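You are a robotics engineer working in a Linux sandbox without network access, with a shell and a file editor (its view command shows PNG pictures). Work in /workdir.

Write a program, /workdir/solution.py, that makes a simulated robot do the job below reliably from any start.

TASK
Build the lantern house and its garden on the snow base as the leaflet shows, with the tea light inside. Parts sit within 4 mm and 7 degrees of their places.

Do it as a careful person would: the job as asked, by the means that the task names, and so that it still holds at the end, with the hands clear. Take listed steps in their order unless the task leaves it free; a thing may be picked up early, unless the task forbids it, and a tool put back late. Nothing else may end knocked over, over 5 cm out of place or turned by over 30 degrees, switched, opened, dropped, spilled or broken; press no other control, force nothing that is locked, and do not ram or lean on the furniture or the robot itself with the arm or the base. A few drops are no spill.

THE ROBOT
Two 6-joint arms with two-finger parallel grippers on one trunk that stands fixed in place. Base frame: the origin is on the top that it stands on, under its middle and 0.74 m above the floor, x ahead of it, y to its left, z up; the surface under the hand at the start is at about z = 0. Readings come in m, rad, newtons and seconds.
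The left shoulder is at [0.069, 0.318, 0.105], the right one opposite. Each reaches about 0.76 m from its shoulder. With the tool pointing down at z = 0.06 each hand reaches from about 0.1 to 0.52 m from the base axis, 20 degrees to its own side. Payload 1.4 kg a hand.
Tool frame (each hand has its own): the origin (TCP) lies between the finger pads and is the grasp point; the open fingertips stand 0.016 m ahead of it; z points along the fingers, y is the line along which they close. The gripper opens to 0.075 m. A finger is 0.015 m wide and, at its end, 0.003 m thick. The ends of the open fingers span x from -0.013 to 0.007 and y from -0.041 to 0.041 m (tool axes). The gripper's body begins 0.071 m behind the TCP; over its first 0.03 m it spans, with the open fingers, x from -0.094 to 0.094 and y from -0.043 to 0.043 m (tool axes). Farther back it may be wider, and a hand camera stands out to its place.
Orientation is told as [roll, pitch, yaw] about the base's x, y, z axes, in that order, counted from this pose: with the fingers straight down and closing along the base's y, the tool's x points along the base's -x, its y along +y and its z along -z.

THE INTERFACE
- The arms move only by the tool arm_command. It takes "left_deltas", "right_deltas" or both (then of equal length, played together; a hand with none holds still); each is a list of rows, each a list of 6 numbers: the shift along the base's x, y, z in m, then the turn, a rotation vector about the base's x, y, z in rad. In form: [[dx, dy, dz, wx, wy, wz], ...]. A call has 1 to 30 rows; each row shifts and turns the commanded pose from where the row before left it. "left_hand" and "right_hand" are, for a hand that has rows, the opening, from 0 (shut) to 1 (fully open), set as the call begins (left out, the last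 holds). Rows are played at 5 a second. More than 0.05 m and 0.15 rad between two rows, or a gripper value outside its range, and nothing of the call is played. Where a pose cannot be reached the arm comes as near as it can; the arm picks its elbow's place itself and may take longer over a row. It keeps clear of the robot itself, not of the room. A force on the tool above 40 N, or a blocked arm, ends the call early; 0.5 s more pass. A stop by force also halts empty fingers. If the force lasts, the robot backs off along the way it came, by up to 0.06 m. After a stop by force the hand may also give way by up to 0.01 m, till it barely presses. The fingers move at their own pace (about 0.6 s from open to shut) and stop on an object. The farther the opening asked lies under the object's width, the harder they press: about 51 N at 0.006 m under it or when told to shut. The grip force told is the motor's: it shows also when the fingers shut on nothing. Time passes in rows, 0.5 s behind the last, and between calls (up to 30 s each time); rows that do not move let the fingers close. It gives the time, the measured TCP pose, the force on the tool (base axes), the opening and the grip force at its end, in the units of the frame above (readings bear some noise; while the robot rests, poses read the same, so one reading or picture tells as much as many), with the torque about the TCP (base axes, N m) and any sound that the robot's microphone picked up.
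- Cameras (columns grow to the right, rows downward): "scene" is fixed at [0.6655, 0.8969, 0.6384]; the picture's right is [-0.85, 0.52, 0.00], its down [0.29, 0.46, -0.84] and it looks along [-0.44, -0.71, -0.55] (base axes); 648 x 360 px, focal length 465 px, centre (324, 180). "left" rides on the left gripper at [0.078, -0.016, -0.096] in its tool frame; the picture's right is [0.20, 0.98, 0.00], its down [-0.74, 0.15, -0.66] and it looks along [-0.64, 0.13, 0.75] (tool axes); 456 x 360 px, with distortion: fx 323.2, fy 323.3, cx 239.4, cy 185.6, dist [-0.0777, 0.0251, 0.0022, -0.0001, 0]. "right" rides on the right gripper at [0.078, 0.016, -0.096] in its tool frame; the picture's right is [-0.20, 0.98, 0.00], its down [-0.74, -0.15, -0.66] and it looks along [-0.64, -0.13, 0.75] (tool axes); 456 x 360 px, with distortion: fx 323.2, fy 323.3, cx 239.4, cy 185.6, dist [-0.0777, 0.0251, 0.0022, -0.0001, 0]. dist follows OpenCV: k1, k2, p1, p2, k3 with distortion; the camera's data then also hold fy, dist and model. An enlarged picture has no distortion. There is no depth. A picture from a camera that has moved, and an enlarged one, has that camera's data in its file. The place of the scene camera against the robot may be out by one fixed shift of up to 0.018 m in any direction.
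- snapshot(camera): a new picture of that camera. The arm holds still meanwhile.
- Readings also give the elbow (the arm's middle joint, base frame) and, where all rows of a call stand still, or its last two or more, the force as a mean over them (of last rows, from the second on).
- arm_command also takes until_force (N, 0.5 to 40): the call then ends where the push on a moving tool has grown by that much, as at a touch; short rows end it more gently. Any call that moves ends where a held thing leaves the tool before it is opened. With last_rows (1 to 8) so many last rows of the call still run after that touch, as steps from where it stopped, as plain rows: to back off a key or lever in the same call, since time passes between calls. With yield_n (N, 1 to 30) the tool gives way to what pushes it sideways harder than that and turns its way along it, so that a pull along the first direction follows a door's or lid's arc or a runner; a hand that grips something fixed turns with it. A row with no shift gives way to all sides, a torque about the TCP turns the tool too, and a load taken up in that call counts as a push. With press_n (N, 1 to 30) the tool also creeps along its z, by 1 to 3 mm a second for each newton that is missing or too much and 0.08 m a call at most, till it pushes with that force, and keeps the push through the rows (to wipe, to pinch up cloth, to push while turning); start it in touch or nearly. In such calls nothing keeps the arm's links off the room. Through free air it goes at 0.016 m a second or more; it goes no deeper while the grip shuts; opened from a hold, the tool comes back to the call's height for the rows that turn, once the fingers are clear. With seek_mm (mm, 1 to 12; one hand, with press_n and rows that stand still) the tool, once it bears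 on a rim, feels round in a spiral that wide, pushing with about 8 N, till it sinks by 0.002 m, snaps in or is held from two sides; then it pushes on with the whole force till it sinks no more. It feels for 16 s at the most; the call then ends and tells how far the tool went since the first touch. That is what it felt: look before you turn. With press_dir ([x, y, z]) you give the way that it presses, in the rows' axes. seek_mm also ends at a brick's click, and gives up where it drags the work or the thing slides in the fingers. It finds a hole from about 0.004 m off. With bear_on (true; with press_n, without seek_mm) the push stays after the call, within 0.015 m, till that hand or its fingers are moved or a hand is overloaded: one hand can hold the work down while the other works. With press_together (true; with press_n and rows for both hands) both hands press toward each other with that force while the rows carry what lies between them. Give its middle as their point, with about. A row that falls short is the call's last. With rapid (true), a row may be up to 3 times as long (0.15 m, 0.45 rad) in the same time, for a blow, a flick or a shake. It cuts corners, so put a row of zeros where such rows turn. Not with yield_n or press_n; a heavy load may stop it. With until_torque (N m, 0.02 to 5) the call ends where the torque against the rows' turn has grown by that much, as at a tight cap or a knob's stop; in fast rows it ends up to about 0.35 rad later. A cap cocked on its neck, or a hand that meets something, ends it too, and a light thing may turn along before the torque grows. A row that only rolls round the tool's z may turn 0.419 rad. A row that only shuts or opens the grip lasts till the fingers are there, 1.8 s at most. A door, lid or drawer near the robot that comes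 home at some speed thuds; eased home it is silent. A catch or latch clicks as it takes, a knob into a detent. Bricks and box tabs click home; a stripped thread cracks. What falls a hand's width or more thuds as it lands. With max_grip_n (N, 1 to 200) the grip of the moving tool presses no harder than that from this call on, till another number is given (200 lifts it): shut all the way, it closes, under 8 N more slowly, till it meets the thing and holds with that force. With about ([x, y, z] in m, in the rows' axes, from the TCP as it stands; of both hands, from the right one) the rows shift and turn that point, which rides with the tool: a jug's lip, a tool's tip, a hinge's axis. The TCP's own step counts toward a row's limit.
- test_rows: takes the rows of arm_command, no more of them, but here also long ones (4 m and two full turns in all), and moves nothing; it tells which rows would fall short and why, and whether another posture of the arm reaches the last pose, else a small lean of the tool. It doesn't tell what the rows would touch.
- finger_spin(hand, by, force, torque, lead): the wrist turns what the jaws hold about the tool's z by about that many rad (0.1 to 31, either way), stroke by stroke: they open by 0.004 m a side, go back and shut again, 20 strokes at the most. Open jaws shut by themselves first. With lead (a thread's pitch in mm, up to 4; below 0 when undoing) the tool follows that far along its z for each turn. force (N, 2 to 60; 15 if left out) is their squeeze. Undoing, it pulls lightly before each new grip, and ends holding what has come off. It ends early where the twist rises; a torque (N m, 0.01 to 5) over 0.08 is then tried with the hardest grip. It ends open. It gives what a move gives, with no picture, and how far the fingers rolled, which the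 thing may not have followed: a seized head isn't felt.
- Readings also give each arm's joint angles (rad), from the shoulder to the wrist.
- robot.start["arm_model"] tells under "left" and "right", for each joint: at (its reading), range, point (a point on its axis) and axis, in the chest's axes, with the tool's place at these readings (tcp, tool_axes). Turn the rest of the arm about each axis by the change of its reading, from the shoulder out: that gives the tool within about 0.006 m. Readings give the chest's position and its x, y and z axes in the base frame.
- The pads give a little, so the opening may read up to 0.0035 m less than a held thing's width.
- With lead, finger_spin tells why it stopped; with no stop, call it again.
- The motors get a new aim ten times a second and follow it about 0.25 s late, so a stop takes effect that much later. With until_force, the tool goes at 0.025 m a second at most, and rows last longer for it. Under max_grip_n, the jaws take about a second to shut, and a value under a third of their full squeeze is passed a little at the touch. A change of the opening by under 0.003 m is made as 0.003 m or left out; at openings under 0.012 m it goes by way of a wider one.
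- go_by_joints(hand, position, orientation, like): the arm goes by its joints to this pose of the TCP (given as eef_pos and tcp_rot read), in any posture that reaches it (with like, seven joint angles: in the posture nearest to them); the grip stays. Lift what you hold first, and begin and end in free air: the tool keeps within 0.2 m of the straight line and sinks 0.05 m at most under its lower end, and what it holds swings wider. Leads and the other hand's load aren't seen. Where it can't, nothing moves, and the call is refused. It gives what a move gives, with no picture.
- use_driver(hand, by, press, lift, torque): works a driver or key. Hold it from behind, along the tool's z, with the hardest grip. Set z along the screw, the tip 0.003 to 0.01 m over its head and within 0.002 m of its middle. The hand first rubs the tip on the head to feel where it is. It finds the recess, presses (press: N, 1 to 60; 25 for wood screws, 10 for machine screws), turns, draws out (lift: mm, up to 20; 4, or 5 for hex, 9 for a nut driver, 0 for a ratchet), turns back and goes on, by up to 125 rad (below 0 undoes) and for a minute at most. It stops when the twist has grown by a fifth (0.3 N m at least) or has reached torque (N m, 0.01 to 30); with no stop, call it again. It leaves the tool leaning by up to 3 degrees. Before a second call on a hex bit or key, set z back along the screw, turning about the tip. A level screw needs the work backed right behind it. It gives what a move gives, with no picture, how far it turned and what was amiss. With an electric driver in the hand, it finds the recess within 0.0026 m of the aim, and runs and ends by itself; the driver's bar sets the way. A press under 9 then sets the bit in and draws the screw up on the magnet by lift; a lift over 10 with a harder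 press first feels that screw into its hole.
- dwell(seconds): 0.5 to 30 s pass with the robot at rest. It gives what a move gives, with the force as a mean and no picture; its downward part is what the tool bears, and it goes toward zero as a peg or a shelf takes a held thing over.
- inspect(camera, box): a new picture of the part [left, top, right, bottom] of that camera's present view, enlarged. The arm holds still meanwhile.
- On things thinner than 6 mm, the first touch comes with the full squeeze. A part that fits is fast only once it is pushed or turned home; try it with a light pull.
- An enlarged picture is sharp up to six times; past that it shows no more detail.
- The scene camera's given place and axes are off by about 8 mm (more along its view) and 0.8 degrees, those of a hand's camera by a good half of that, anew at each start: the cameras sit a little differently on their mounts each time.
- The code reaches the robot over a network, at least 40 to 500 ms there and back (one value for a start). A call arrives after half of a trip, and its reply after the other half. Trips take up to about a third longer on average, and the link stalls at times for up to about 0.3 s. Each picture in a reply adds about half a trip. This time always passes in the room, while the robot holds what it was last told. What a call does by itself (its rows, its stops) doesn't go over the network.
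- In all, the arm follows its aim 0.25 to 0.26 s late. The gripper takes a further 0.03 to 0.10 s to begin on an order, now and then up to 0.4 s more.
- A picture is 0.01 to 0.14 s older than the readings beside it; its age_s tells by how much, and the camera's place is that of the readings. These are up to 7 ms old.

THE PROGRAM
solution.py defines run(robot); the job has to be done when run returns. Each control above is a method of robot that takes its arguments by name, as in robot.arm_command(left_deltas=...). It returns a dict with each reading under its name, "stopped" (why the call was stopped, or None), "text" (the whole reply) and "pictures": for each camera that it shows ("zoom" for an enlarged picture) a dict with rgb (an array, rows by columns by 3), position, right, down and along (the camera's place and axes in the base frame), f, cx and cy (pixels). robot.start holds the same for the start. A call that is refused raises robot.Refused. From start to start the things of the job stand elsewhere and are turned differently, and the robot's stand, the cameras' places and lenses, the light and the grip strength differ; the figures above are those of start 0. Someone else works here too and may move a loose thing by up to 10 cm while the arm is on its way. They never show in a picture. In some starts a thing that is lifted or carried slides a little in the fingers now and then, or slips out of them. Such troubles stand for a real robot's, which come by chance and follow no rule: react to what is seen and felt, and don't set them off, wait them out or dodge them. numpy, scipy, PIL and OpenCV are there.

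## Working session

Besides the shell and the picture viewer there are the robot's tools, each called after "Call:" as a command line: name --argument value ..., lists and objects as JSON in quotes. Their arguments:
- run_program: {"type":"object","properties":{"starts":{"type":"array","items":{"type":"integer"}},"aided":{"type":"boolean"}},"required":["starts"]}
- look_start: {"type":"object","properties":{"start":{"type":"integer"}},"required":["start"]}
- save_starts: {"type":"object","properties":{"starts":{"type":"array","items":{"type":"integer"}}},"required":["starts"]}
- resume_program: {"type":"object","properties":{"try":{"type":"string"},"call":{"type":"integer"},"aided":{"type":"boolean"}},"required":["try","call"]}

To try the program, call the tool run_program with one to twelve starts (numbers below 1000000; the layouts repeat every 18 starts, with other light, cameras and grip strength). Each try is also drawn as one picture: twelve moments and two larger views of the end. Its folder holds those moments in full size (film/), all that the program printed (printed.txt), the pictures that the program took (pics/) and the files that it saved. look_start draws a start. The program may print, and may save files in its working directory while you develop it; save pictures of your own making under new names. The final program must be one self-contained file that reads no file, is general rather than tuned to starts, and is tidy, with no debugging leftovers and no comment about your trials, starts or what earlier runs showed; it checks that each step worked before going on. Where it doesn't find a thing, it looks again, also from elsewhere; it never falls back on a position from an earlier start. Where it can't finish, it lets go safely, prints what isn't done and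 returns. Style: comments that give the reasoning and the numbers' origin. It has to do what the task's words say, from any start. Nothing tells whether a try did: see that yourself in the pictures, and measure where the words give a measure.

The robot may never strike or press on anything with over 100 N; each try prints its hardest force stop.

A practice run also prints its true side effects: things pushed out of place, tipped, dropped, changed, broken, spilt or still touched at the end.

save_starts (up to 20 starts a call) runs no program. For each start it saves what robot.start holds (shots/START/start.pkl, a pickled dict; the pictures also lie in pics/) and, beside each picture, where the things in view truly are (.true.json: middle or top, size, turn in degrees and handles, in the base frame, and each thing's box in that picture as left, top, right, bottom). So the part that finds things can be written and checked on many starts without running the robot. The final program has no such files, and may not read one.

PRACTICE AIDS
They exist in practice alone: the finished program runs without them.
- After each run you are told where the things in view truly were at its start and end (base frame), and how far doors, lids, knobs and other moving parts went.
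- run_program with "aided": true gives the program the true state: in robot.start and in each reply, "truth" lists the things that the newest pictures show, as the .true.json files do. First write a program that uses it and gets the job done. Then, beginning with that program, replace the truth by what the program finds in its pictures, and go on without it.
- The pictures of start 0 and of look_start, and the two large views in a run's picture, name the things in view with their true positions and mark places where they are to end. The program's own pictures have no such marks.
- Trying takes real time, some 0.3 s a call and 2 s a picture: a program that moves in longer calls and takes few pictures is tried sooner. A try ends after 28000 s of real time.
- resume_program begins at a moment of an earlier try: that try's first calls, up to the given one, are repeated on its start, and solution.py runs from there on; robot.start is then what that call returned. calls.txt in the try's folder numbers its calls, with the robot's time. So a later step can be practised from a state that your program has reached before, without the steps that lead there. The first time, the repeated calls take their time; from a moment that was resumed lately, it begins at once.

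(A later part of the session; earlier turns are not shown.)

```bash
cd /workdir; cat src/i_grasp.py; sed -n 1,230p src/j_job.py
```

```text
# ---------------------------------------------------------------- how to hold a part

LEANS = np.r_[-170:-60:10, -60:60:5, 60:181:10] * DEG     # about the closing line; below 0 the camera sinks
SPARE = 0.012                                            # the fingers open this much wider than the part
BACK = 0.05                                              # the hand comes in, and leaves, along the fingers from this far
LIFT, HOVER = 0.013, 0.028                               # over its seat, a part is clear of it; and it is carried
RELAY = 6                                                # the price of taking a part anew on its way
MEETING_ROOM = [0.15, -0.25, 0.18], [0.55, 0.25, 0.4]    # the corners of the space in which a part changes hands


def shortfall(value, least, enough):
    """A price that is nil from `enough` on, 1 at `least` and endless below."""
    return np.where(value < least, np.inf, np.clip((enough - value) / (enough - least), 0, 1) ** 2)


def cheapest(prices, count):
    """The indices of so many of the lowest prices that are not endless."""
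    return zip(*np.unravel_index(np.argsort(prices, None)[:min(count, np.isfinite(prices).sum())], prices.shape))


def eased(arm, tools, most):
    """These poses, leant outward by up to `most` where the wrist would otherwise be near its stop."""
    axis = np.cross(unit((place_of(tools) - arm_foot(arm.hand)) * LEVEL), EZ)
    options = np.stack([stepped(tools, np.concatenate([0 * axis, share * most * axis], -1)) for share in (0, 0.3, 0.6, 1)])
    best = np.minimum(arm.reach(options)[1], 0.15).argmax(0)
    return np.take_along_axis(options, np.array(best)[None, ..., None, None], 0)[0]


def backed(arm, tools, share=1.0):
    return eased(arm, tools @ shift(z=-share * BACK), share * 0.25)


def raised(arm, tools, aside=np.zeros(3)):
    return eased(arm, pose(p=aside + HOVER * EZ) @ tools, 0.1)


class Holds:
    """The ways in which an arm can hold a thing: tool poses in the thing's frame, by grip and lean, and by turn.

    The shut fingers keep 8 mm from the parts that the thing bears."""

    def __init__(self, arm, thing, borne, obstacles):
        self.arm, self.thing, self.obstacles, self.known = arm, thing, obstacles, {}
        frames, self.widths, tips, price = (np.repeat(x, len(LEANS), 0) for x in zip(*thing.grips))
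        leans = np.tile(LEANS, len(thing.grips))
        self.tools = thing.guises @ (frames @ turn(1, leans) @ FINGERS_DOWN @ pose(p=tips[:, None] * EZ - FINGERTIP))[:, None]
        self.prices = np.zeros(self.tools.shape[:2])
        itself = [(thing.body, np.eye(4), 0)] + [(part.body, T, 8 * MM) for part, T in borne.items()]
        for k, width in enumerate(self.widths):
            balls = tool_balls(arm.hand, width + 2 * MM)
            free = clearance(apply(self.tools[k], balls[:, :3]), balls[:, 3], itself)
            foot = place_of(inv(self.tools[k, 0] @ arm.mount))
            self.prices[k] = price[k] + shortfall(free, 0.3 * MM, 0.6 * MM) + (np.arctan2(norm(foot[:2]), foot[2]) / 0.5) ** 2

    def taking(self):
        """The price of taking the thing with each hold. A poor hold matters less here than in leaving it."""
        T = shift(z=self.thing.sunk_by(self.thing.pose)) @ self.thing.pose
        return station_prices(self.arm, self.thing, T, T @ self.tools, self.widths, 0.5 * self.prices, self.obstacles, np.zeros(3))

    def leaving(self, seat):
        """The price of leaving the thing on the seat with each hold, in the best of its turns. The camera should see it."""
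        if seat not in self.known:
            T = seat.pose
            prices = station_prices(self.arm, self.thing, T, T @ self.tools, self.widths, 1.5 * self.prices, self.obstacles, seat.aside)
            eyes = place_of(T @ self.tools @ self.arm.mount)[np.isfinite(prices)]
            prices[np.isfinite(prices)] += 3 * hidden(eyes, apply(T, self.thing.body.middle[None]) + 0 * eyes, self.obstacles)
            self.known[seat] = np.min([np.roll(prices, k, 1) + price for k, price in enumerate(turning_prices(self.thing, seat))], 0)
        return self.known[seat]

    def beside(self, prices, giver, hold, width):
        """Add to the lowest of these prices what it costs to come in beside the giver's gripper, shut or open, in this hold."""
        gripper = np.vstack([tool_balls(giver.hand, width + more) for more in (0, SPARE)])
        gripper = [(Balls(gripper[:, :3], gripper[:, 3]), hold, 0)]
        totals = np.full_like(prices, np.inf)
        for k in cheapest(prices, 500):
            if prices[k] < totals.min() + 2:
                balls = tool_balls(self.arm.hand, self.widths[k[0]] + SPARE)
                free = clearance(apply(self.tools[k] @ shift(z=np.linspace(0, -BACK, 3)), balls[:, :3]), balls[:, 3], gripper)
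                totals[k] = prices[k] + 8 * shortfall(free.min(), 3 * MM, 0.02)
        return totals

    def passing(self, prices, other, onward):
        """Add what it costs to pass the thing to the other arm and go on from there. That takes long to work out, so it is
        done for the cheapest hold with each grip and with the camera on either side."""
        totals, kinds = np.full_like(prices, np.inf), np.arange(len(prices))[:, None] // (len(LEANS) // 2)
        for kind in np.unique(kinds):
            for k in cheapest(np.where(kinds == kind, prices, np.inf), 1):
                totals[k] = prices[k] + other.beside(onward, self.arm, self.tools[k], self.widths[k[0]]).min()
        return totals


def station_prices(arm, thing, T, tools, widths, prices, obstacles, aside):
    """Add to these prices what it costs to take the thing from pose T with each tool pose, or to leave it there."""
    reach = norm((place_of(tools) - arm_foot(arm.hand))[..., :2])
    prices = prices + (np.pi - tilt_of(tools)) ** 2 + (reach / 0.55) ** 4
    rooms, free = np.ones_like(prices), np.ones_like(prices)
    itself = [(thing.body, T, -4 * MM)]
    for way, more in ((lambda x: x, []), (lambda x: shift(z=LIFT) @ x, []), (lambda x: raised(arm, x, aside), []),
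                      (lambda x: backed(arm, x, 0.5), itself), (lambda x: backed(arm, x), itself)):
        for width in np.unique(widths):
            k = np.nonzero(np.isfinite(prices) & (rooms > 0.04) & (free > 2 * MM) & (widths == width)[:, None])
            if len(k[0]):
                q, room = arm.reach(way(tools[k]))
                rooms[k] = np.minimum(rooms[k], room)
                have, low = gaps(arm, q, obstacles + more, width + SPARE)
                upright = tilt_of(tools[k]) > 174 * DEG      # such fingers may touch the table
                free[k] = np.min([free[k], have.min(1), low + 4 * MM * upright], 0)
    return prices + 3 * shortfall(rooms, 0.04, 0.3) + 4 * shortfall(free, 2 * MM, 0.01)


def turning_prices(thing, seat):
    """What it costs to leave a thing on the seat in each of its guises: one that looks the wrong way is taken once more."""
    angle = np.abs(yaw_of(thing.guises))
    return np.where(angle > 1e-3, 8 + 3 * angle, 0) * (thing.has_face and seat is thing.home)


def meeting(giver, taker, hold):
    """Joint angles at which one arm can hold out its load and the other take it with this hold, or None.

    Few poses suit both wrists, so the best of many are shaken about and sifted again."""
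    grips = {giver: inv(giver.arm.load.on_host), taker: hold}
    T = pose(Rotation.random(20000, RANDOM).as_matrix(), RANDOM.uniform(*MEETING_ROOM, (20000, 3)))
    for size in (0.3, 0.2, 0.1, 0):
        room = np.min([each.arm.reach(T @ grip @ shift(z=-back))[1] for each, grip in grips.items() for back in (0, BACK)], 0)
        order = np.argsort((np.pi - tilt_of(T @ hold)) ** 2 + 5 * T[:, 2, 3] - 15 * np.minimum(room, 0.3))[:500]
        T = np.repeat(T[order], 10, 0) if size else T[order[room[order] > 0.1]]
        T = stepped(T, RANDOM.normal(size=(len(T), 6)) * size * np.repeat([0.2, 1], 3))
        T[:, :3, 3] = np.clip(place_of(T), *MEETING_ROOM)
    postures = [each.arm.reach(T @ grip)[0] for each, grip in grips.items()]
    free = np.min([gaps(each.arm, q, each.obstacles, FULL_GAP, each.arm.cargo())[0].min(1) for each, q in zip(grips, postures)], 0)
    for giving, taking in zip(*(q[free > TRAVEL_GAP] for q in postures)):
        (a, a_radii), (b, b_radii) = giver.arm.balls(giving, FULL_GAP), taker.arm.balls(taking, FULL_GAP)
        apart = cdist(a, b) - a_radii[:, None] - b_radii
        if min(apart[:LINK_COUNT].min(), apart[:, :LINK_COUNT].min()) > 0.03:
            print("  meet", len(T), (free > TRAVEL_GAP).sum(), place_of(forward(giver.arm.hand, giving)).round(2), joint_room(np.array([giving, taking])).round(2))
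            return giving
    print("  meet", len(T), (free > TRAVEL_GAP).sum())


# ---------------------------------------------------------------- seating a part

# A chamfer of 1.2 mm leads a tab or peg in, and the hand lands to about 0.7 mm. A picture tells a seat's place as well
# as that across the line of sight, but worse along it, so the other arm watches from the side. Then the part is dabbed
# onto its seat, each time where the mouth is now likeliest to be, till it sinks.
LEAD_IN, TOUCH = 1.2 * MM, 0.6 * MM
DAB_HEIGHT, DAB_DEPTH = 4 * MM, 5.5 * MM                 # the arm gives 2 mm a newton, so a dab that misses presses with 2 N


def blur(shot, fit, frame, doubt):
    """The covariance, about the frame, of a fitted pose, or the given doubt where there is no fit.

    An outline that is a little off changes the size, and so the distance that the thing seems to have."""
    if not fit:
        return np.diag((doubt * UNITS) ** 2)
    line = place_of(shot.pose) - place_of(frame)
    share = EDGE_BIAS / min(0.06, norm(np.ptp(fit.outlines[0].points, axis=0)) / 2)
    bias = block_diag(spread_about(line, share * norm(line), EDGE_BIAS), spread_about(line, share / 2, share * 2))
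    return spread_in(frame, fit.spread, fit.frame) + bias


class Seating:
    """Brings an arm's load onto its target. Places are those of the load's foot, counted from the middle of the seat's mouth."""

    def __init__(self, job, arm, guise):
        self.job, self.arm, self.thing, self.seat, self.guise = job, arm, arm.load, arm.load.target, guise
        self.bottom = -self.seat.depth * EZ
        self.sliding = self.thing is job.roof            # nothing guides it along its ridge, and it bears only at the bottom
        self.watcher, self.side_on_host = None, None     # the other arm, and its camera's pose against the seat's board
        self.board_pose = None                           # that board's pose, as the own camera has it
        self.spread = None                               # the covariance of the foot's place
        self.nudge = np.zeros(3)                         # makes up for what the dabs have been landing off

    def tool(self, foot):
        return self.seat.pose @ pose(p=foot - self.bottom) @ self.guise @ inv(self.thing.on_host)

    def foot(self, T=None):
        """The foot's place now, or with the part at another pose."""
        return place_of(inv(self.seat.pose) @ (self.thing.pose if T is None else T)) + self.bottom

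    def post_watcher(self):
        """Send the other arm where it sees much of the part and of the seat."""
        job, thing, host, other = self.job, self.thing, self.seat.host, self.job.other(self.arm)
        poised = self.tool(DAB_HEIGHT * EZ)
        rim = apply(host.pose, host.body.edges[:, 0])
        rim = rim[np.argsort(norm(rim - place_of(self.seat.pose)))[:120:4]]
        screens = job.bodies([thing, host]) + self.arm.as_obstacles(0, self.arm.reach(poised)[0])
        points, worth = np.vstack([rim, apply(poised @ thing.on_host, thing.body.dots)]), np.r_[[0.05] * len(rim), [0.06] * len(thing.body.dots)]
        if job.watch(other, points, worth, poised, self.arm.mount, screens):
            self.watcher = other

    def sight_board(self):
        """If the part or the house hides the seat's board from the own camera, look from near by and come back."""
        job, arm, board = self.job, self.arm, self.seat.host.root
        if not job.track(board, job.look(arm), FLAT, pose(p=place_of(self.seat.pose))):
            shot = job.look_at(board, board.pose, arm, arm.q)
            if shot and job.track(board, shot, FLAT) is False:
                job.give_up(board)
            job.park(job.other(arm))
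            self.go_over()
        self.board_pose = board.pose

    def sight_seat(self, shot, side):
        """Move the seat to where the own camera sees it or last saw it, and the watcher's camera to match. Gives both fits."""
        job, host, mouth = self.job, self.seat.host, pose(p=place_of(self.seat.pose))
        host.root.pose = self.board_pose
        own = job.track(host.root, shot, FLAT, mouth, rider=host)
        self.board_pose = host.root.pose
        if self.side_on_host is not None:
            side.pose = host.root.pose @ self.side_on_host
        other = side and job.anchor(host.root, side, OTHER_ARM if self.side_on_host is None else STILL, mouth, 0.5, rider=host)
        if not (own or other) and False in (own, other):
            job.give_up(host.root)
        if other:
            self.side_on_host = inv(host.root.pose) @ side.pose
        return (job.track(host, shot, SEATED), side and job.anchor(host, side, SEATED)) if host.host else (own, other)

    def sight(self, doubts=HELD):
        """See where the part is against its seat, and how well that is known. Tells whether any camera saw it.

        The own camera sees a flat part edge on, so it seeks a large slide only where the watcher does not show it."""
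        job, thing, host = self.job, self.thing, self.seat.host
        frame, tool = pose(p=place_of(thing.pose)), self.arm.pose if thing.host is self.arm else None
        shot = job.look(self.arm)
        side = self.watcher and job.look(self.watcher, apply(thing.pose, thing.body.middle[None] / 2)[0], 0.05 + 0.6 * thing.body.radius)
        own_seat, side_seat = self.sight_seat(shot, side) if host else (None, None)
        other = side_seat and job.fit(thing, side, SIDELONG[:len(doubts)], least=0.5)
        slid = [moved(thing.pose, step_in(tool, thing.pose, other.pose) * SLIDING, tool)] if other and tool is not None else []
        own = job.track(thing, shot, doubts[:1] if other and thing.flat else doubts, tool, hints=slid)
        part_spread, seat_spread = blur(shot, own, frame, SIDELONG[0]), blur(shot, own_seat, frame, FLAT[0])
        spread = part_spread + seat_spread
        if other:                                            # a Kalman step, shared out between the part and its seat
            weight = np.linalg.inv(spread + blur(side, side_seat, frame, None) + blur(side, other, frame, None))
            apart = step_in(frame, thing.pose, other.pose)
            T = moved(thing.pose, part_spread @ weight @ apart, frame)
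            host.root.pose = moved(host.root.pose, -seat_spread @ weight @ apart * [1, 1, 1, 0, 0, 1], frame)
            thing.pose = T
            print("   fused", (spread @ weight @ apart / UNITS).round(1), ((apart - spread @ weight @ apart) / UNITS).round(1), round(np.sqrt(apart @ weight @ apart), 1))
            spread = (spread - spread @ weight @ spread) * max(1, apart @ weight @ apart / 6)
        self.spread = self.seat.pose[:3, :3].T @ spread[:3, :3] @ self.seat.pose[:3, :3]
        job.robot.compare(self)
        return bool(own or other)

    def may_be_home(self, slack):
        """Whether the last look lets the foot be within about `slack` of the seat's bottom."""
        miss = self.foot() - self.bottom
        return miss @ np.linalg.solve(4 * self.spread + slack ** 2 * np.eye(3), miss) < 1

    def caught(self):
        """Whether this is the roof with one end still on a gable, which tilts its ridge by 5 degrees."""
        return self.sliding and abs(self.thing.miss(self.seat)[4]) > 3 * DEG

    def over(self, place):
        """The foot's place just over this one. A dab that jammed half way in makes the mouth seem lower than it is."""
        return np.r_[place[:2], max(place[2], 0) + DAB_HEIGHT]

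    def hover(self):
        return raised(self.arm, self.tool(self.bottom), self.seat.aside)

    def go_over(self):
        self.job.travel(self.arm, self.arm.reach(self.hover())[0], rest=2)

    def approach(self):
        """Go over the seat, and again if the pictures from there show it elsewhere."""
        self.job.park(self.job.other(self.arm))
        if self.seat.host:
            self.seat.host.root.level()
        self.go_over()
        if self.seat.host:
            self.sight_board()
            self.post_watcher()
        for _ in range(2):
            self.sight()
            if alike(self.hover(), self.arm.pose, 8 * MM, 8 * DEG):
                break
            self.guise = self.job.best_guise(self.arm, self.seat)
            if self.guise is None:
                raise Trouble(f"the {self.thing.name} has slid in the fingers")
            self.go_over()

    def poise(self, place, doubts=HELD):
        """Hold the part just over this place and look. If it has slid far in the fingers, the way has to be planned anew."""
        tool = self.tool(self.over(place) + self.seat.own_aside / 4)
        self.arm.follow([tool], 0.004)
        if self.arm.settle(tool, place_of(self.thing.on_host), 1.2 * MM) > 6 * MM:
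            raise Trouble(f"the {self.thing.name} does not get over its place")
        self.sight(doubts)
        if not (alike(tool, self.tool(self.over(place)), 0.015, 12 * DEG) and self.arm.holds(self.arm.load_width)):
            raise Trouble(f"the {self.thing.name} has slid in the fingers")

    def lower(self, place, heights, angles, firm=0):
        """Rock the part through these heights over the place. It is expected to bear from the height `firm` down."""
        pivot, presses = place_of(self.thing.on_host), np.clip(firm - heights, 0, DAB_DEPTH)[:, None]
        sideways = self.arm.downward(pivot) @ self.seat.pose[:3, :3] * LEVEL
        self.arm.follow(rocking(self.tool(place + heights[:, None] * EZ + presses * sideways), pivot, angles), 0.004)

    def dab(self, aim, depth):
        """Touch down at the aim. The next dab makes up for half of this one's error, but does not fight an obstacle."""
        heights = np.interp(np.arange(16), [4, 10], [self.over(aim)[2] - aim[2], -depth])
        self.lower(aim + self.nudge, heights, [14, 11, 8, 4, 0, 0, 0, 0, 12, 14, 14, 12, 9, 5, 0, 0], self.bottom[2] * self.sliding)
        self.nudge = np.clip(self.nudge + (aim - self.foot()) * LEVEL / 2, -1.5 * MM, 1.5 * MM)
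        print("   dab", (aim / MM).round(1), (self.foot() / MM).round(1), self.arm.force)
        return self.foot()

    def lay(self):
        """Any place on the table will do."""
        self.poise(np.zeros(3))
        self.dab(np.zeros(3), 0.7 * DAB_DEPTH)
        return True

    def likeliest_mouth(self, misses):
        """Where to dab next, given the poses that were asked for and reached by the dabs that did not sink.

        The height at which they were stopped tells where along a line of sight the mouth is."""
        mouths = RANDOM.standard_t(3, (3000, 3)) @ np.linalg.cholesky(self.spread + TOUCH ** 2 * np.eye(3)).T
        odds = np.ones(len(mouths))
        if misses:
            feet = self.foot(np.array(misses))
            near = np.exp(-(norm(mouths[:, None, None, :2] - feet[..., :2]) / LEAD_IN) ** 4)
            odds = (1 - near * [0.4, 0.8]).prod((1, 2)) / (1 + ((mouths[:, 2] - np.percentile(feet[:, 1, 2], 70)) / TOUCH) ** 2) ** 1.5
        gains = np.exp(-(cdist(mouths[:600, :2], mouths[:, :2]) / LEAD_IN) ** 2) @ odds
        return np.r_[mouths[gains.argmax(), :2], np.average(mouths[:, 2], weights=odds)]

    def press_on(self, aim, place):
        """Press deeper at this place for as long as the part gives way. Tells whether it has sunk into something."""
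        depth, before = self.seat.depth, aim[2]
        for pressed in np.arange(2 * DAB_DEPTH, depth + DAB_DEPTH + 2 * MM, DAB_DEPTH):
            if self.foot()[2] > before - LEAD_IN:
                break
            before = self.foot()[2]
            heights = -np.minimum(pressed - np.r_[3.6, 1.8, [0] * 6] * MM, depth + 4 * MM)
            self.lower(np.r_[place[:2], aim[2]], heights, [10, 12, 14, 12, 9, 5, 0, 0], -depth)
            print("     on", (self.foot() / MM).round(1), self.arm.force)
        return self.foot()[2] < max(aim[2], -0.2 * depth) - 0.6 * depth

    def insert(self):
        """Dab till the part sinks, and see that it has sunk into its seat.

        All but the plates may swivel in the fingers with each dab. A host that stands on the base itself, the roof or the
        snowman, may move with each too, and is dragged back."""
        host, swivels = self.seat.host, self.thing.name not in SLOTS
        wobbly, aim, misses = host.host is not None, np.zeros(3), []
        for count in range(14):
            if swivels or count % 3 == 0:
                self.poise(aim, DABBED if count and swivels else HELD)
            if not count:
                first_place = place_of(host.on_host @ self.seat.on_host)
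            aim = self.likeliest_mouth(misses)
            landed = self.dab(aim, DAB_DEPTH)
            misses.append([self.tool(aim) @ self.thing.on_host, self.thing.pose])
            sunk = self.press_on(aim, aim if wobbly or self.sliding else landed)
            if sunk:
                self.sight(HELD[:1]) or self.sight()
                sunk = self.may_be_home(3.5 * MM) and not self.caught()
                print("   home", sunk, ((self.foot() - self.bottom) / MM).round(1), self.arm.force)
            on_base = host.on_host @ self.seat.on_host
            drift = (place_of(on_base) - first_place) @ on_base[:3, :3] * LEVEL
            if wobbly and norm(drift) > 1.5 * MM:
                print("     back", (drift / MM).round(1))
                self.lower(self.foot() - drift, np.full(6, -3 * MM), [10, 12, 9, 5, 0, 0])
            if sunk:
                return True
            if self.foot()[2] < max(aim[2], 0) - 2 * LEAD_IN:
                self.arm.follow([self.tool(self.over(np.r_[self.foot()[:2], aim[2]]))], 0.003)

    def sits(self):
        """Whether the part, once let go, is on its seat, with a margin against the 4 mm and 7 degrees allowed.
```

```bash
cd /workdir; sed -n 230,600p src/j_job.py
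```

```text
        Taking it out again has its risks too, so a doubtful part is first looked at from better places."""
        self.thing.put(self.seat.host, self.seat.pose @ self.guise)
        good = self.sight(SEATED) and self.may_be_home(2.7 * MM) and norm(self.thing.miss(self.seat)[3:5]) < 4.5 * DEG
        print("   sits", good, (self.thing.miss(self.seat) / UNITS).round(1))
        if not good and self.seat.host:
            self.thing.pose = self.seat.pose @ self.guise
            good = self.job.examine(self.thing) and self.thing.within(self.seat, 3 * MM, 5.5 * DEG)
        if not good or self.caught():
            return False
        if self.thing.has_face and self.seat is self.thing.home:
            self.job.sight_face(self.thing)
            if abs(self.thing.miss(self.seat)[5]) > 4 * DEG:
                return False
        self.thing.on_host = self.seat.on_host @ (np.eye(4) if self.seat is self.thing.home else self.guise)
        return True


# ---------------------------------------------------------------- building

FRONT = -EY


class Job(Scene):
    def __init__(self, robot):
        super().__init__(robot)
        self.parts = [thing for thing in self.things.values() if thing.grips]
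        self.undone, self.roof = list(self.parts), self.things["roof"]

    def spare_seats(self, thing, anyhow=False):
        """Free seats that fit the thing, then free places on the table. There it is stood on a tab or peg only if need be.

        The table's edges are not known, but it surely reaches from one thing on it to another."""
        others = [t for t in self.things.values() if t.placed and t is not thing]
        places = np.array([place_of(t.pose) for t in others if t.grips])
        seats = [seat for seat in thing.spares if norm(places - place_of(seat.pose)).min() > 0.015]
        feet = [arm_foot(hand) for hand in HANDS]
        fixed = [(MAST, np.eye(4), 0.03), (STAND, self.leaflet.pose, 0.03)] + [(FOOT, foot_pose(hand), 0.03) for hand in HANDS]
        for rest in thing.rests[bool(thing.spares) and not anyhow:]:
            ends, (share, yaw, luck) = RANDOM.choice([place_of(t.pose) for t in others] + feet, (2, 1000)), RANDOM.random((3, 1000))
            x, y, _ = (ends[0] + share[:, None] * (ends[1] - ends[0])).T
            poses = standing(x, y, 0, 2 * np.pi * yaw) @ pose(p=-apply(rest, thing.body.middle[None])[0] * LEVEL) @ rest
            room = clearance(apply(poses, thing.body.dots), np.zeros(len(thing.body.dots)), fixed + self.bodies([thing]), 0.07)
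            prices = 0.05 * cdist(place_of(poses), feet).max(1) + 0.02 * luck - room
            seats += [Seat(None, poses[k]) for k in np.argsort(prices) if room[k] > 0.02][:24]
        return seats

    def holds_on(self, thing):
        borne = self.borne(thing)
        return {arm: Holds(arm, thing, borne, self.obstacles(arm, [thing], alone=True)) for arm in self.arms}

    def ways_home(self, thing, holds, taking):
        """Given what it costs the arms to take each hold: rows of the prices in all, the arm, and the seat that it goes to.

        Where it is dear to go straight home, the thing may be left on a spare seat, from which either arm can take it anew."""
        ways = [(prices + holds[arm].leaving(thing.home), arm, thing.home) for arm, prices in taking.items()]
        if min(prices.min() for prices, _, _ in ways) > 2 * RELAY:
            for seat in (seat for seat in self.spare_seats(thing) if tilt_of(seat.pose) < 1):
                onward = RELAY + min((each.leaving(seat) + each.leaving(thing.home)).min() for each in holds.values())
                ways += [(prices + holds[arm].leaving(seat) + onward, arm, seat) for arm, prices in taking.items()]
        return ways

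    def plan(self, thing, arms):
        """The cheapest arm and hold (tool pose in the thing, width) with which to take the thing. Sets its target.

        A hand that picks up a fallen thing would meet the table in standing it up, so the thing is to change hands."""
        holds = self.holds_on(thing)
        taking = {arm: holds[arm].taking() for arm in arms}
        ways = self.ways_home(thing, holds, taking) if tilt_of(thing.pose) < 1 else []
        for arm in [] if any(np.isfinite(way[0]).any() for way in ways) else arms:
            onward = np.min([way[0] for way in self.ways_home(thing, holds, {self.other(arm): 0})], 0)
            ways.append((holds[arm].passing(taking[arm], holds[self.other(arm)], onward), arm, None))
        prices, arm, thing.target = min(ways, key=lambda way: way[0].min())
        for k in cheapest(prices, 1):
            print("  plan", arm.hand, round(prices[k], 1), k[0] // len(LEANS), round(LEANS[k[0] % len(LEANS)] / DEG), "RELAY" * (thing.target is not thing.home))
            return arm, holds[arm].tools[k], holds[arm].widths[k[0]]
        if not thing.host:
            thing.lose()                                     # it may not lie as it is thought to
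        raise Trouble(f"there is no hold on the {thing.name}")

    def plan_passing(self, giver):
        """The other arm's hold on the giver's load, its width, the seat that it goes to, and the giver's joint angles."""
        thing, taker, holds = giver.load, self.other(giver), self.holds_on(giver.load)
        ways = self.ways_home(thing, holds, {taker: 0})
        prices = holds[taker].beside(np.min([way[0] for way in ways], 0), giver, inv(thing.on_host), giver.load_width)
        for k in cheapest(prices, 12):
            q = meeting(holds[giver], holds[taker], holds[taker].tools[k])
            if q is not None:
                print("  plan", taker.hand, round(prices[k], 1), k[0] // len(LEANS), round(LEANS[k[0] % len(LEANS)] / DEG), "PASS", min(ways, key=lambda way: way[0][k])[2] is thing.home)
                return holds[taker].tools[k], holds[taker].widths[k[0]], min(ways, key=lambda way: way[0][k])[2], q
        raise Trouble(f"the {thing.name} cannot be handed over as it is held")

    def sight(self, thing, shot):
        """Make sure of a thing that is to be taken, and of the board that it stands in."""
        if not shot:
            raise Trouble(f"there is no view of the {thing.name}")
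        if thing.host and self.track(thing.root, shot, FLAT) is False:
            self.give_up(thing.root)
        if not self.track(thing, shot, LOOSE):
            self.give_up(thing)

    def sight_again(self, thing, shot):
        """From where the fingers come in, a plate is seen edge on; the board that it stands in places it better."""
        if not (thing.host and self.track(thing.root, shot, FLAT, rider=thing) or self.track(thing, shot, JUST_SEEN, least=0.25)):
            self.give_up(thing)

    def sight_face(self, thing):
        """Find which way the snowman looks, from his likeliest front. A turn that hides his face scores nothing, and
        one that expects it where it is not scores less."""
        turns, scores = turn(2, np.arange(360) * DEG), np.zeros(360)
        for _ in range(4):
            shot = self.look_at(thing, thing.pose, side=FRONT)
            self.sight(thing, shot)
            points = apply(thing.pose @ turns, FACE).reshape(-1, 3)
            plain = [(Body(*thing.body.solids[:-1]), thing.pose, 0), *self.bodies([thing])]
            shown = shot.shows(shot.pixels(points)) & ~hidden(place_of(shot.pose), points, plain)
            like = likeness(sample(shot.tones, shot.pixels(points)).reshape(360, -1, 3), FACE_PAINTS)
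            scores += ((like - 0.25) * shown.reshape(360, -1)).sum(1)
            best = sum(np.roll(scores, k) for k in range(-3, 4)).argmax()
            thing.pose, scores = thing.pose @ turns[best], np.roll(scores, -best)
            print("   face", best, round(yaw_of(thing.pose) / DEG), scores[0].round(1))
            if scores[0] > 2:
                break

    def take(self, thing):
        """Shut a hand on the thing. Gives the arm and its tool's pose."""
        if thing.has_face and not thing.at_home:
            self.sight_face(thing)
        arm, hold, width = self.plan(thing, self.arms)
        self.sight(thing, self.look_at(thing, thing.pose, arm, arm.reach(backed(arm, thing.pose @ hold))[0]))
        self.park(self.other(arm))
        for _ in range(3):
            arm, hold, width = self.plan(thing, [arm])
            arm.set_gap(width + SPARE, 1)
            planned = thing.pose @ hold
            self.travel(arm, arm.reach(backed(arm, planned))[0], rest=2)
            self.sight_again(thing, self.look(arm))
            if norm(place_of(thing.pose @ hold) - place_of(planned)) < 5 * MM:
                return arm, self.grasp(arm, thing, hold, width)
        raise Trouble(f"the {thing.name} does not stay put")

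    def grasp(self, arm, thing, hold, width):
        """Come in along the fingers and shut them. Gives the tool's pose."""
        tool = thing.pose @ hold
        try:
            arm.follow([backed(arm, tool, share) for share in (1, 0.8, 0.6, 0.45, 0.3, 0.2, 0.1, 0.05)], 0.004)
            if arm.settle(tool, FINGERTIP, 1.3 * MM) > 3 * MM:
                raise Trouble(f"the fingers do not get around the {thing.name}")
            off = step_between(np.eye(4), inv(tool) @ arm.pose)
            arm.set_gap(0, 6, max_grip_n=thing.squeeze)
            print("  grip", (off * np.repeat([1 / MM, 1 / DEG], 3)).round(1), "gap", round(arm.gap / MM, 1), width / MM)
            if not arm.holds(width):
                raise Trouble(f"the fingers missed the {thing.name}")
        except Trouble:
            self.let_go(arm, width)
            raise
        thing.host, thing.on_host = arm, inv(hold @ stepped(np.eye(4), off * SLIDING))
        arm.load, arm.load_width = thing, width
        return tool

    def hand_over(self, giver):
        """Pass the load to the other hand. The arms do not quite agree on places, so the taker looks from two sides first."""
        thing, taker = giver.load, self.other(giver)
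        self.park(taker)
        self.track(thing, self.look(giver), HELD, giver.pose)
        hold, width, target, q = self.plan_passing(giver)
        self.travel(giver, q, rest=2)
        self.track(thing, self.look(giver), HELD, giver.pose)
        held, dots = thing.on_host, apply(thing.pose, thing.body.dots)
        try:
            taker.set_gap(width + SPARE, 1)
            self.watch(taker, dots, np.full(len(dots), 0.1), thing.pose @ hold, taker.mount, giver.as_obstacles(0))
            self.track(thing, self.look(taker, dots.mean(0), 0.05 + thing.body.radius), OFFERED)
            self.travel(taker, taker.reach(backed(taker, thing.pose @ hold))[0], rest=2)
            if not self.track(thing, self.look(taker), (LOOSE[0], OFFERED[1]), least=0.3):
                raise Trouble(f"the {thing.name} is not where it is held out")
            self.grasp(taker, thing, hold, width)
        except Trouble:
            thing.on_host = held
            raise
        thing.target = target
        self.let_go(giver, giver.load_width)

    def lift(self, arm, tool):
        clear = shift(z=LIFT) @ tool
        arm.follow([clear, *line(clear, raised(arm, tool), 0.008, 0.04)], 0.004)

    def let_go(self, arm, width):
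        """Stop pushing, open the fingers where they are, and draw them back."""
        tool = arm.pose
        arm.follow([tool] * 2, 0.004)
        arm.set_gap(width + SPARE, 3)
        arm.load = None
        arm.follow([backed(arm, tool, share) for share in (0.1, 0.2, 0.3, 0.45, 0.6, 0.8, 1, 1)])

    def best_guise(self, arm, seat):
        """The turn in which the arm's load is best left on the seat, or None if the arm cannot leave it there."""
        thing = arm.load
        lenient = [(body, T, margin - 3 * MM) for body, T, margin in self.obstacles(arm, alone=True)]
        prices = station_prices(arm, thing, seat.pose, (seat.pose @ thing.guises @ inv(thing.on_host))[None],
                                np.array([arm.load_width]), turning_prices(thing, seat), lenient, seat.aside)[0]
        return thing.guises[prices.argmin()] if np.isfinite(prices.min()) else None

    def set_down(self, arm, seats):
        """Leave the arm's load on the first of these seats that it can reach as it is held. Tells whether it sits there."""
        thing = arm.load
        for thing.target in seats:
            guise = self.best_guise(arm, thing.target)
            if guise is not None:
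                break
        else:
            thing.target = None                              # it has to change hands
            raise Trouble(f"the {thing.name} cannot be set down as it is held")
        seating = Seating(self, arm, guise)
        seating.approach()
        mark(self, "over " + thing.name)
        try:
            if not (seating.insert() if thing.target.depth else seating.lay()):
                raise Trouble(f"the {thing.name} does not go into its place")
        except Trouble:
            self.lift(arm, arm.pose)
            raise
        self.let_go(arm, arm.load_width)
        return seating.sits()

    def install(self, thing):
        """Bring the thing home, whatever befalls it on the way. If it will not go in as it is held, it is set down elsewhere."""
        failures = 0
        for arm in self.arms:
            arm.refused.clear()
        for _ in range(14):
            try:
                del self.shots[:-1]                          # older pictures no longer show the table as it is
                self.take_stock()
                if thing.host not in self.arms:
                    self.lift(*self.take(thing))
                if thing.target is None and failures < 3:
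                    self.hand_over(thing.host)
                spares, target = self.spare_seats(thing, failures > 2), [thing.target] * bool(thing.target)
                sits = self.set_down(thing.host, target + spares if failures < 2 else spares + target)
                if sits and thing.target is thing.home:
                    return
                failures = 0
            except Trouble as trouble:
                print(f"{trouble}; trying again")
                failures = (failures + (not self.missing())) * (thing.host in self.arms)
                self.check_loads()
        raise Trouble(f"the {thing.name} does not get into its place")

    def check_loads(self):
        """The fingers shut when their load slips. It has then fallen, unless they have caught it again."""
        for arm in self.arms:
            thing = arm.load
            if thing and (arm.slipped or not arm.holds(arm.load_width)):
                arm.load, arm.slipped = None, False
                arm.set_gap(0, 6)
                if arm.gap > 1.5 * MM:
                    self.regain(arm, thing)
                else:
                    thing.pose = shift(z=-apply(thing.pose, thing.body.dots)[:, 2].min()) @ thing.pose
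                    thing.lose()

    def regain(self, arm, thing):
        """Find how far the thing has slid and swung, given that it touches both fingers."""
        def pinched(T):
            return np.all([np.abs(clearance(apply(inv(T) @ tool, balls[:, :3]), balls[:, 3], [(thing.body, np.eye(4), 0)])) < 2 * MM
                           for balls in (finger, finger * [1, -1, 1, 1])], 0)

        arm.load, arm.load_width = thing, arm.gap + MM
        tool, finger, shot = arm.pose, FINGER_BALLS + [0, arm.load_width / 2, 0, 0], self.look(arm)
        slides = RANDOM.normal(size=(4, 3000, 6)) * [15, 0, 25, 0, 35, 0] * UNITS
        T = max((self.search(thing, [shot], pinched, poses=each) for each in moved(thing.pose, slides, tool)), key=lambda each: each[1])[0]
        if T is not None:
            print("  regain", (step_in(tool, thing.pose, T) / UNITS).round())
            thing.pose = moved(thing.pose, step_in(tool, thing.pose, T) * SLIDING, tool)

    def examine(self, thing):
        """Place a seated part against what bears it, from near by and from two sides. Tells whether it was seen.

        Each picture counts by how well it shows both."""
        frame, weights, pulls = pose(p=place_of(thing.pose)), [], []
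        for side in (EX / 2 + EY, EX / 2 - EY, -EX):
            shot = len(weights) < 2 and self.look_at(thing, thing.pose, side=side)
            board = shot and self.anchor(thing.root, shot, OTHER_ARM, frame, rider=thing.host)
            fit = board and self.fit(thing, shot, SEATED)
            if fit:
                weights.append(np.linalg.inv(blur(shot, board, frame, None) + blur(shot, fit, frame, None)))
                pulls.append(weights[-1] @ step_in(frame, thing.pose, fit.pose))
        if weights:
            thing.pose = moved(thing.pose, np.linalg.solve(sum(weights), sum(pulls)), frame)
        print("   examined", thing.name, len(weights), (thing.miss(thing.home) / UNITS).round(1))
        return bool(weights)

    def centre_roof(self):
        """The roof has 5 mm of play each way along its ridge. If it has slid, it is taken beside the chimney and slid back."""
        roof = self.roof
        for _ in range(3):
            slid = self.examine(roof) * place_of(inv(roof.home.pose) @ roof.pose)[0]
            if abs(slid) < 2.7 * MM:
                return
            try:
                arm, tool = self.take(roof)
                arm.settle(pose(p=-slid * roof.home.pose[:3, 0]) @ tool, FINGERTIP, MM)
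            except Trouble as trouble:
                print(trouble)
            roof.put(self.base, roof.home.pose)
            for arm in self.arms:
                if arm.load:
                    self.let_go(arm, arm.load_width)

    def strays(self):
        """The parts that later steps have put out of place. All are seen from two sides, and doubtful ones examined.

        Those before the roof are shut in by it."""
        def doubtful(thing, shot):
            fit = self.fit(thing, shot, SEATED)
            return fit is False or fit and not thing.within(thing.home, 2.5 * MM, 5 * DEG, fit.pose)

        shots = [self.look_at(self.base, self.base.pose, side=side) for side in (FRONT + EX, FRONT - EX)]
        shots = [shot for shot in shots if shot and self.anchor(self.base, shot, OTHER_ARM)]
        return [thing for thing in self.parts[self.parts.index(self.roof):]
                if any(doubtful(thing, shot) for shot in shots)
                and not (self.examine(thing) and thing.within(thing.home, 3.7 * MM, 6.5 * DEG))]

    def build(self):
        if not self.base.found:
            self.survey()
        for _ in range(3):
            while self.undone:
                thing = self.undone[0]
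                mark(self, thing.name)
                if not (thing is self.roof and thing.at_home):
                    self.install(thing)
                if self.roof in (thing, thing.host):
                    self.centre_roof()
                self.robot.judge(self, thing)
                self.undone.remove(thing)
            mark(self, "end")
            self.undone = self.strays()
            if not self.undone:
                return
        raise Trouble("parts keep coming out of place")

    def retire(self):
        """Set down what a hand still holds, and draw both arms back."""
        self.check_loads()
        for arm in self.arms:
            for step in (lambda: arm.load and self.set_down(arm, self.spare_seats(arm.load) + self.spare_seats(arm.load, True)), lambda: self.park(arm)):
                try:
                    step()
                except Trouble as trouble:
                    print(trouble)


def run(robot):
    job = Job(robot)
    try:
        job.build()
        print("The lantern house and its garden are built.")
    except (Trouble, robot.Refused) as trouble:
        print(f"Stopped, as {trouble}. Not done: {', '.join(thing.name for thing in job.undone)}.")
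    job.retire()
```

```bash
cd /workdir; cat dev/common.py dev/e7.py dev/e10.py dev/blob.py dev/mk.py dev/lib.py dev/sh2.py dev/build.sh dev/ed.py; ls runs/048_start112 runs/048_start114 | head -60
```

```text
import pickle, time, traceback
np.set_printoptions(precision=4,suppress=True,linewidth=170,legacy='1.25')
NAMES={'snow base':'base','battery tea light':'tea light','red door gable':'red gable','white back gable':'white gable','picket fence':'fence','grey roof':'roof','orange chimney':'chimney','tall fir tree':'tall tree','small fir tree':'small tree','wooden snowman':'snowman','star post':'star','black top hat':'hat','garden block':'garden block','wall block':'rack','lantern house leaflet':'leaflet','side wall':'wall'}
def pack(s): return (s.rgb.astype(np.uint8),s.lens.focal,s.lens.centre,s.lens.distortion,s.pose,s.blind.astype(np.uint8),s.arm.hand,s.q,s.gap,s.reading,getattr(s,'fits',[]))
class Spy:
    def __init__(s,robot): s.r=robot;s.start=robot.start;s.Refused=robot.Refused;s.truth={};s.n=0;s.log=[];s.seen={};s.done={};s.current=None;s.damaged=None;s.note(robot.start)
    def note(s,r):
        for x in r.get('truth',[]):
            k=NAMES.get(x['name'],x['name'])
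            s.truth[k]=[y for y in r['truth'] if y['name']==x['name']]
        sc=s.__dict__.get('sc')
        if sc is None: return
        for x in r.get('truth',[]):
            k=NAMES.get(x['name'],x['name']);c=np.array(x['centre']);held=[a.load.name for a in sc.arms if a.load]
            if k=='wall':
                if not s.done.get('right wall'): continue
                k=min(('left wall','right wall'),key=lambda n:norm(place_of(sc.things[n].home.pose)-c))
            if k in held or k not in sc.things or (k==s.current and k not in s.seen): s.seen.pop(k,None);continue
            if k in s.seen and (norm(c-s.seen[k][0])>0.0025 or abs(x['tilt']-s.seen[k][1])>3):
                print('  WATCH',s.n+1,k,s.seen[k],'->',c,x['tilt'],x['yaw'])
                if s.done.get(k) and norm(c-s.done[k])>0.008: s.damaged=k
                s.seen[k]=(c,x['tilt'])
            s.seen.setdefault(k,(c,x['tilt']))
    def compare(s,se):
        try:
            th,sc=se.thing,se.job;b=s.truth['base'][0];B=standing(*b['centre'][:2],0,b['yaw']*DEG);G=B@inv(sc.base.pose)
            g=apply(G@th.pose,(th.body.middle*[0,0,1])[None])[0];S=(G@se.seat.pose)[:3,:3]
            x=min(s.truth['wall' if 'wall' in th.name else th.name],key=lambda x:norm(x['centre']-g))
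            print('   = foot',(se.foot()/MM).round(1),'true-est',((x['centre']-g)@S/MM).round(),'tilt',x['tilt'],round(tilt_of(th.pose)/DEG,1))
        except KeyError: pass
    def brief(s): return [l for l in s.last['text'].splitlines() if not l.startswith(('left','right','time','chest'))]
    def judge(s,sc,thing):
        try:
            b=s.truth['base'][0];B=standing(*b['centre'][:2],0,b['yaw']*DEG);G=B@inv(sc.base.pose)@thing.home.pose
            g=apply(G,(thing.body.middle*[0,0,1])[None])[0]
            x=min(s.truth['wall' if 'wall' in thing.name else thing.name],key=lambda x:norm(x['centre']-g))
            s.done[thing.name]=list(x['centre']);s.seen[thing.name]=(np.array(x['centre']),x['tilt'])
            print('  TRUE',((x['centre']-g)@B[:3,:3]/MM).round(),'foot',x['foot_top_z'][0],'tilt',x['tilt'],'yaw',round(wrap(x['yaw']*DEG-yaw_of(G))/DEG),'base',b['centre'][:2],b['yaw'])
        except KeyError: pass
    def __getattr__(s,k):
        def f(**kw):
            r=getattr(s.r,k)(**kw);s.note(r);s.last=r;s.n+=1
            s.log.append((k,kw,{a:b for a,b in r.items() if a!='pictures'}))
            if k=='arm_command' and 'seek_mm' not in kw and (r['stopped'] or 'reach' in r['text']):print('  !',s.n,r['stopped'],[l[:200] for l in r['text'].splitlines() if 'reach' in l])
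            if s.damaged and not globals().get('GO_ON'): raise RuntimeError('damaged '+s.damaged)
            if s.n-s.__dict__.get('since',s.n)>300: raise RuntimeError('too long')
            return r
        return f
import base64,zlib
def state_of(sc):
    name=lambda h:None if h is None else getattr(h,'name',None) or h.hand
    arms=[{k:(v.__dict__ if k=='lens' else name(v) if k=='load' else v) for k,v in a.__dict__.items() if k!='robot'} for a in sc.arms]
    things={k:(name(t.host),t.on_host) for k,t in sc.things.items()};targets={k:([t.home]+t.spares).index(t.target) for k,t in sc.things.items() if t.target in [t.home]+t.spares[:4] and t.target and t.target.host}
    return copy.deepcopy(dict(undone=[t.name for t in sc.undone],arms=arms,things=things,targets=targets,parking=[sc.parking[a] for a in sc.arms],n=sc.robot.n,truth=sc.robot.truth,extra={k:v for k,v in sc.__dict__.items() if k in('notes',)}))
def restore(cls,robot,d):
    sc=cls.__new__(cls);sc.robot=robot;sc.things=kit();sc.base,sc.leaflet=sc.things['base'],sc.things['leaflet'];sc.shots,sc.sightings,sc.arms=[],[],[]
    for x in d['arms']:
        a=Arm.__new__(Arm);a.__dict__.update(x);a.robot=robot;a.lens=Lens.__new__(Lens);a.lens.__dict__.update(x['lens']);a.load=x['load'] and sc.things[x['load']];a.load_width=x.get('load_width',0.005);a.refused=x.get('refused',[]);a.slipped=False;a.trail=x.get('trail',[]);sc.arms.append(a)
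    by={**sc.things,**{a.hand:a for a in sc.arms},None:None}
    for k,(h,T) in d['things'].items(): sc.things[k].host,sc.things[k].on_host=by[h],T
    for k,t in sc.things.items(): t.target=([t.home]+t.spares)[d.get('targets',{}).get(k,0)]
    sc.parking=dict(zip(sc.arms,d['parking']));robot.n=d['n'];robot.truth=d['truth'];sc.__dict__.update(d['extra'])
    sc.roof=sc.things['roof'];sc.parts=[t for t in sc.things.values() if t.grips];sc.undone=[sc.things[k] for k in d['undone']] if 'undone' in d else [t for t in sc.parts if not t.at_home]
    return sc
MARKS={}
def mark(sc,label):
    key=label
    while key in MARKS: key+='+'
    MARKS[key]=state_of(sc);sc.robot.current=label if label in sc.things else sc.robot.current;print('# mark',label,sc.robot.n,round(time.process_time()),__import__('resource').getrusage(0).ru_maxrss//1024)
    if label in sc.things or label=='end': sc.robot.since=sc.robot.n
def unblob(b): return pickle.loads(zlib.decompress(base64.b64decode(b)))
ALL=[]
_look=Scene.look
def _keep(sc,*a):
    ALL.append(_look(sc,*a))
    for k,x in enumerate(ALL):
        if type(x) is not tuple and x not in sc.shots: ALL[k]=pack(x)
    return ALL[-1]
Scene.look=_keep
def harness(robot,body):
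    import sys,io
    real=sys.stdout;sys.stdout=open('log.txt','w',buffering=1)
    robot=Spy(robot);t=time.process_time()
    if 'BLOB' in globals(): sc=restore(Job,robot,unblob(BLOB))
    else: sc=Job(robot);sc.robot=robot
    n0=robot.n;robot.sc=sc
    try: body(sc)
    except Trouble as e: print('TROUBLE',e)
    except Exception: print(traceback.format_exc()[-700:])
    print('cpu',round(time.process_time()-t),'calls',robot.n,'pics',len(ALL),'MB',__import__('resource').getrusage(0).ru_maxrss//1024)
    pickle.dump(([s if type(s) is tuple else pack(s) for s in ALL],[('none',{},{})]*n0+robot.log,{k:t.pose for k,t in sc.things.items() if t.found},[(a.errors,a.nominal_mount) for a in sc.arms]),open('out.pkl','wb'))
    pickle.dump(MARKS,open('marks.pkl','wb'))
    sys.stdout.close();sys.stdout=real;print(''.join(l[:150] for l in open('log.txt').readlines()[-2:]))
def body(sc):
    if 'BLOB' in globals():
        for t in sc.parts:
            if t not in sc.undone: print(t.name,end='');sc.robot.judge(sc,t)
    sc.build();sc.retire();print('BUILT')
def run(robot): harness(robot,body)
GO_ON=True
DROP={}
_play=Arm.play
def _dropping(arm,path,rest=1):
    if arm.load and DROP.pop(arm.load.name,None):
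        k=max(1,int(len(path)*RANDOM.uniform(0.05,0.6)))
        _play(arm,path[:k],0);print('DROP',arm.load.name,place_of(arm.load.pose).round(3),arm.robot.n)
        arm.set_gap(arm.gap+0.01,2);arm.set_gap(0,4)
        raise Trouble('emulated slip')
    _play(arm,path,rest)
Arm.play=_dropping
GO_ON=True
def body(sc):
    if not sc.base.found: sc.survey()
    rng=np.random.default_rng(int(abs(sc.robot.start['right_eef_pos'][0])*1e4+sc.robot.start['pictures']['left']['rgb'].sum()%1000))
    lying=[t.name for t in sc.parts if tilt_of(t.pose)>1]
    names=lying+list(rng.permutation(['tea light','left wall','red gable','star','tall tree','small tree','snowman','fence'])[:2 if lying else 3])
    for n in dict.fromkeys(names):
        t=sc.things[n]
        if n not in lying: DROP[n]=True
        mark(sc,n)
        try: sc.install(t);sc.robot.judge(sc,t);sc.undone.remove(t)
        except Trouble as e: print('TROUBLE',e);sc.retire()
    print('END')
def run(robot): harness(robot,body)
# blob.py run label -> /tmp/blob.py ; prints the call number
import sys,pickle,zlib,base64
d=pickle.load(open(f'/workdir/runs/{sys.argv[1]}/marks.pkl','rb'))[sys.argv[2]]
open('/tmp/blob.py','w').write('BLOB=%r\n'%base64.b64encode(zlib.compress(pickle.dumps(d))).decode());print('call',d['n'])
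# restore a Job from a mark, with a robot that only follows commands
from lib import *
exec(open('/workdir/dev/common.py').read())
class Dummy:
    n=0;truth={}
def at_mark(run,label):
    d=pickle.load(open(f'/workdir/runs/{run}/marks.pkl','rb'))[label]
    return restore(Job,Dummy(),d)
import sys,pickle,time,glob,os
for _f in sorted(glob.glob('/workdir/src/*.py')): exec(compile(open(_f).read(),_f,'exec'))
sys.path.insert(0,'/workdir/dev')
from v import grid,gam
from layouts import layout
np.set_printoptions(precision=4,suppress=True,linewidth=170)
cam_T=camera_pose
def overlay(pic,body,T,obs=(),s=2,g=0.7,im=None,col=(255,0,255)):
    if im is None: im=cv2.resize(gam(pic.rgb,g),None,fx=s,fy=s,interpolation=cv2.INTER_CUBIC)
    o=Outline(pic,body,T,obs,2);px,cr=o.pixels,o.creases
    for p,c in zip(px,cr): cv2.circle(im,tuple(np.round(((p+.5)*s-.5)*16).astype(int)),12,(0,255,255) if c else col,-1,cv2.LINE_AA,4)
    return im
NAMES={'snow base':'base','battery tea light':'tea light','red door gable':'red gable','white back gable':'white gable','picket fence':'fence','grey roof':'roof','orange chimney':'chimney','tall fir tree':'tall tree','small fir tree':'small tree','wooden snowman':'snowman','star post':'star','black top hat':'hat','garden block':'garden block','wall block':'rack','lantern house leaflet':'leaflet'}
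def true_poses(L):
    P={NAMES[t['name']]:standing(*t['centre'][:2],t['foot_top_z'][0],t['yaw']*DEG) for t in L if t['name'] in NAMES}
    if 'rack' not in P: P['rack']=P['white gable']@spot(0,-105,-6.5)
    for n,y in RACK_SLOTS.items():
        if n not in P: P[n]=P['rack']@spot(0,y,6.5)
    if 'leaflet' not in P: P['leaflet']=standing(0.645,P['base'][1,3],0,-np.pi/2)
    return P
def repic(x):
    rgb,f,c,d,T,bl=x[:6];p=Picture(dict(rgb=rgb,f=f[0],fy=f[1],cx=c[0],cy=c[1],dist=d),pose(rot(rotvec(T[:3,:3])),T[:3,3]));p.blind=bl.astype(np.float32);return p
from lib import *
# sh2.py run call... : shots at 2x with fits, with occlusion
d=sys.argv[1];shots,log,P,E=pickle.load(open(f'/workdir/runs/{d}/out.pkl','rb'));K=kit();ims=[];Z=1.5 if len(sys.argv)<7 else 1
calls=[i for i,x in enumerate(log,1) if x[0] in('snapshot','inspect')]
for c in sys.argv[2:]:
    x=shots[calls.index(int(c))];p=repic(x);im=cv2.resize(gam(p.rgb,0.75),None,fx=Z,fy=Z,interpolation=cv2.INTER_CUBIC)
    last={n:p.pose@T for n,T,s in x[10]}
    for n,T in last.items(): overlay(p,K[n].body,T,[(K[m].body,U,0) for m,U in last.items() if m!=n],s=Z,im=im,col=(255,0,255) if n!='base' else (0,0,255))
    cv2.putText(im,c,(4,16),0,0.5,(255,255,0),1);ims.append(im)
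grid(ims,2 if Z>1 else 3)
#!/bin/bash
cd /workdir; cat src/*.py "$@" > solution.py; python -c "import ast;ast.parse(open('/workdir/solution.py').read())"; wc -l solution.py
def sub(fn,a,b):
    fn='/workdir/src/'+fn.removesuffix('.py')+'.py';s=open(fn).read();assert s.count(a)==1,(fn,a,s.count(a));open(fn,'w').write(s.replace(a,b))
def between(fn,a,b,new):
    fn='/workdir/src/'+fn.removesuffix('.py')+'.py';s=open(fn).read();assert s.count(a)==1,(fn,a,s.count(a));i=s.index(a);j=s.index(b,i+1) if b else len(s);open(fn,'w').write(s[:i]+new+s[j:])
runs/048_start112:
calls.txt
film
film.png
log.txt
marks.pkl
out.pkl
pics
printed.txt
solution.py

runs/048_start114:
calls.txt
film
film.png
log.txt
marks.pkl
out.pkl
pics
printed.txt
solution.py
```

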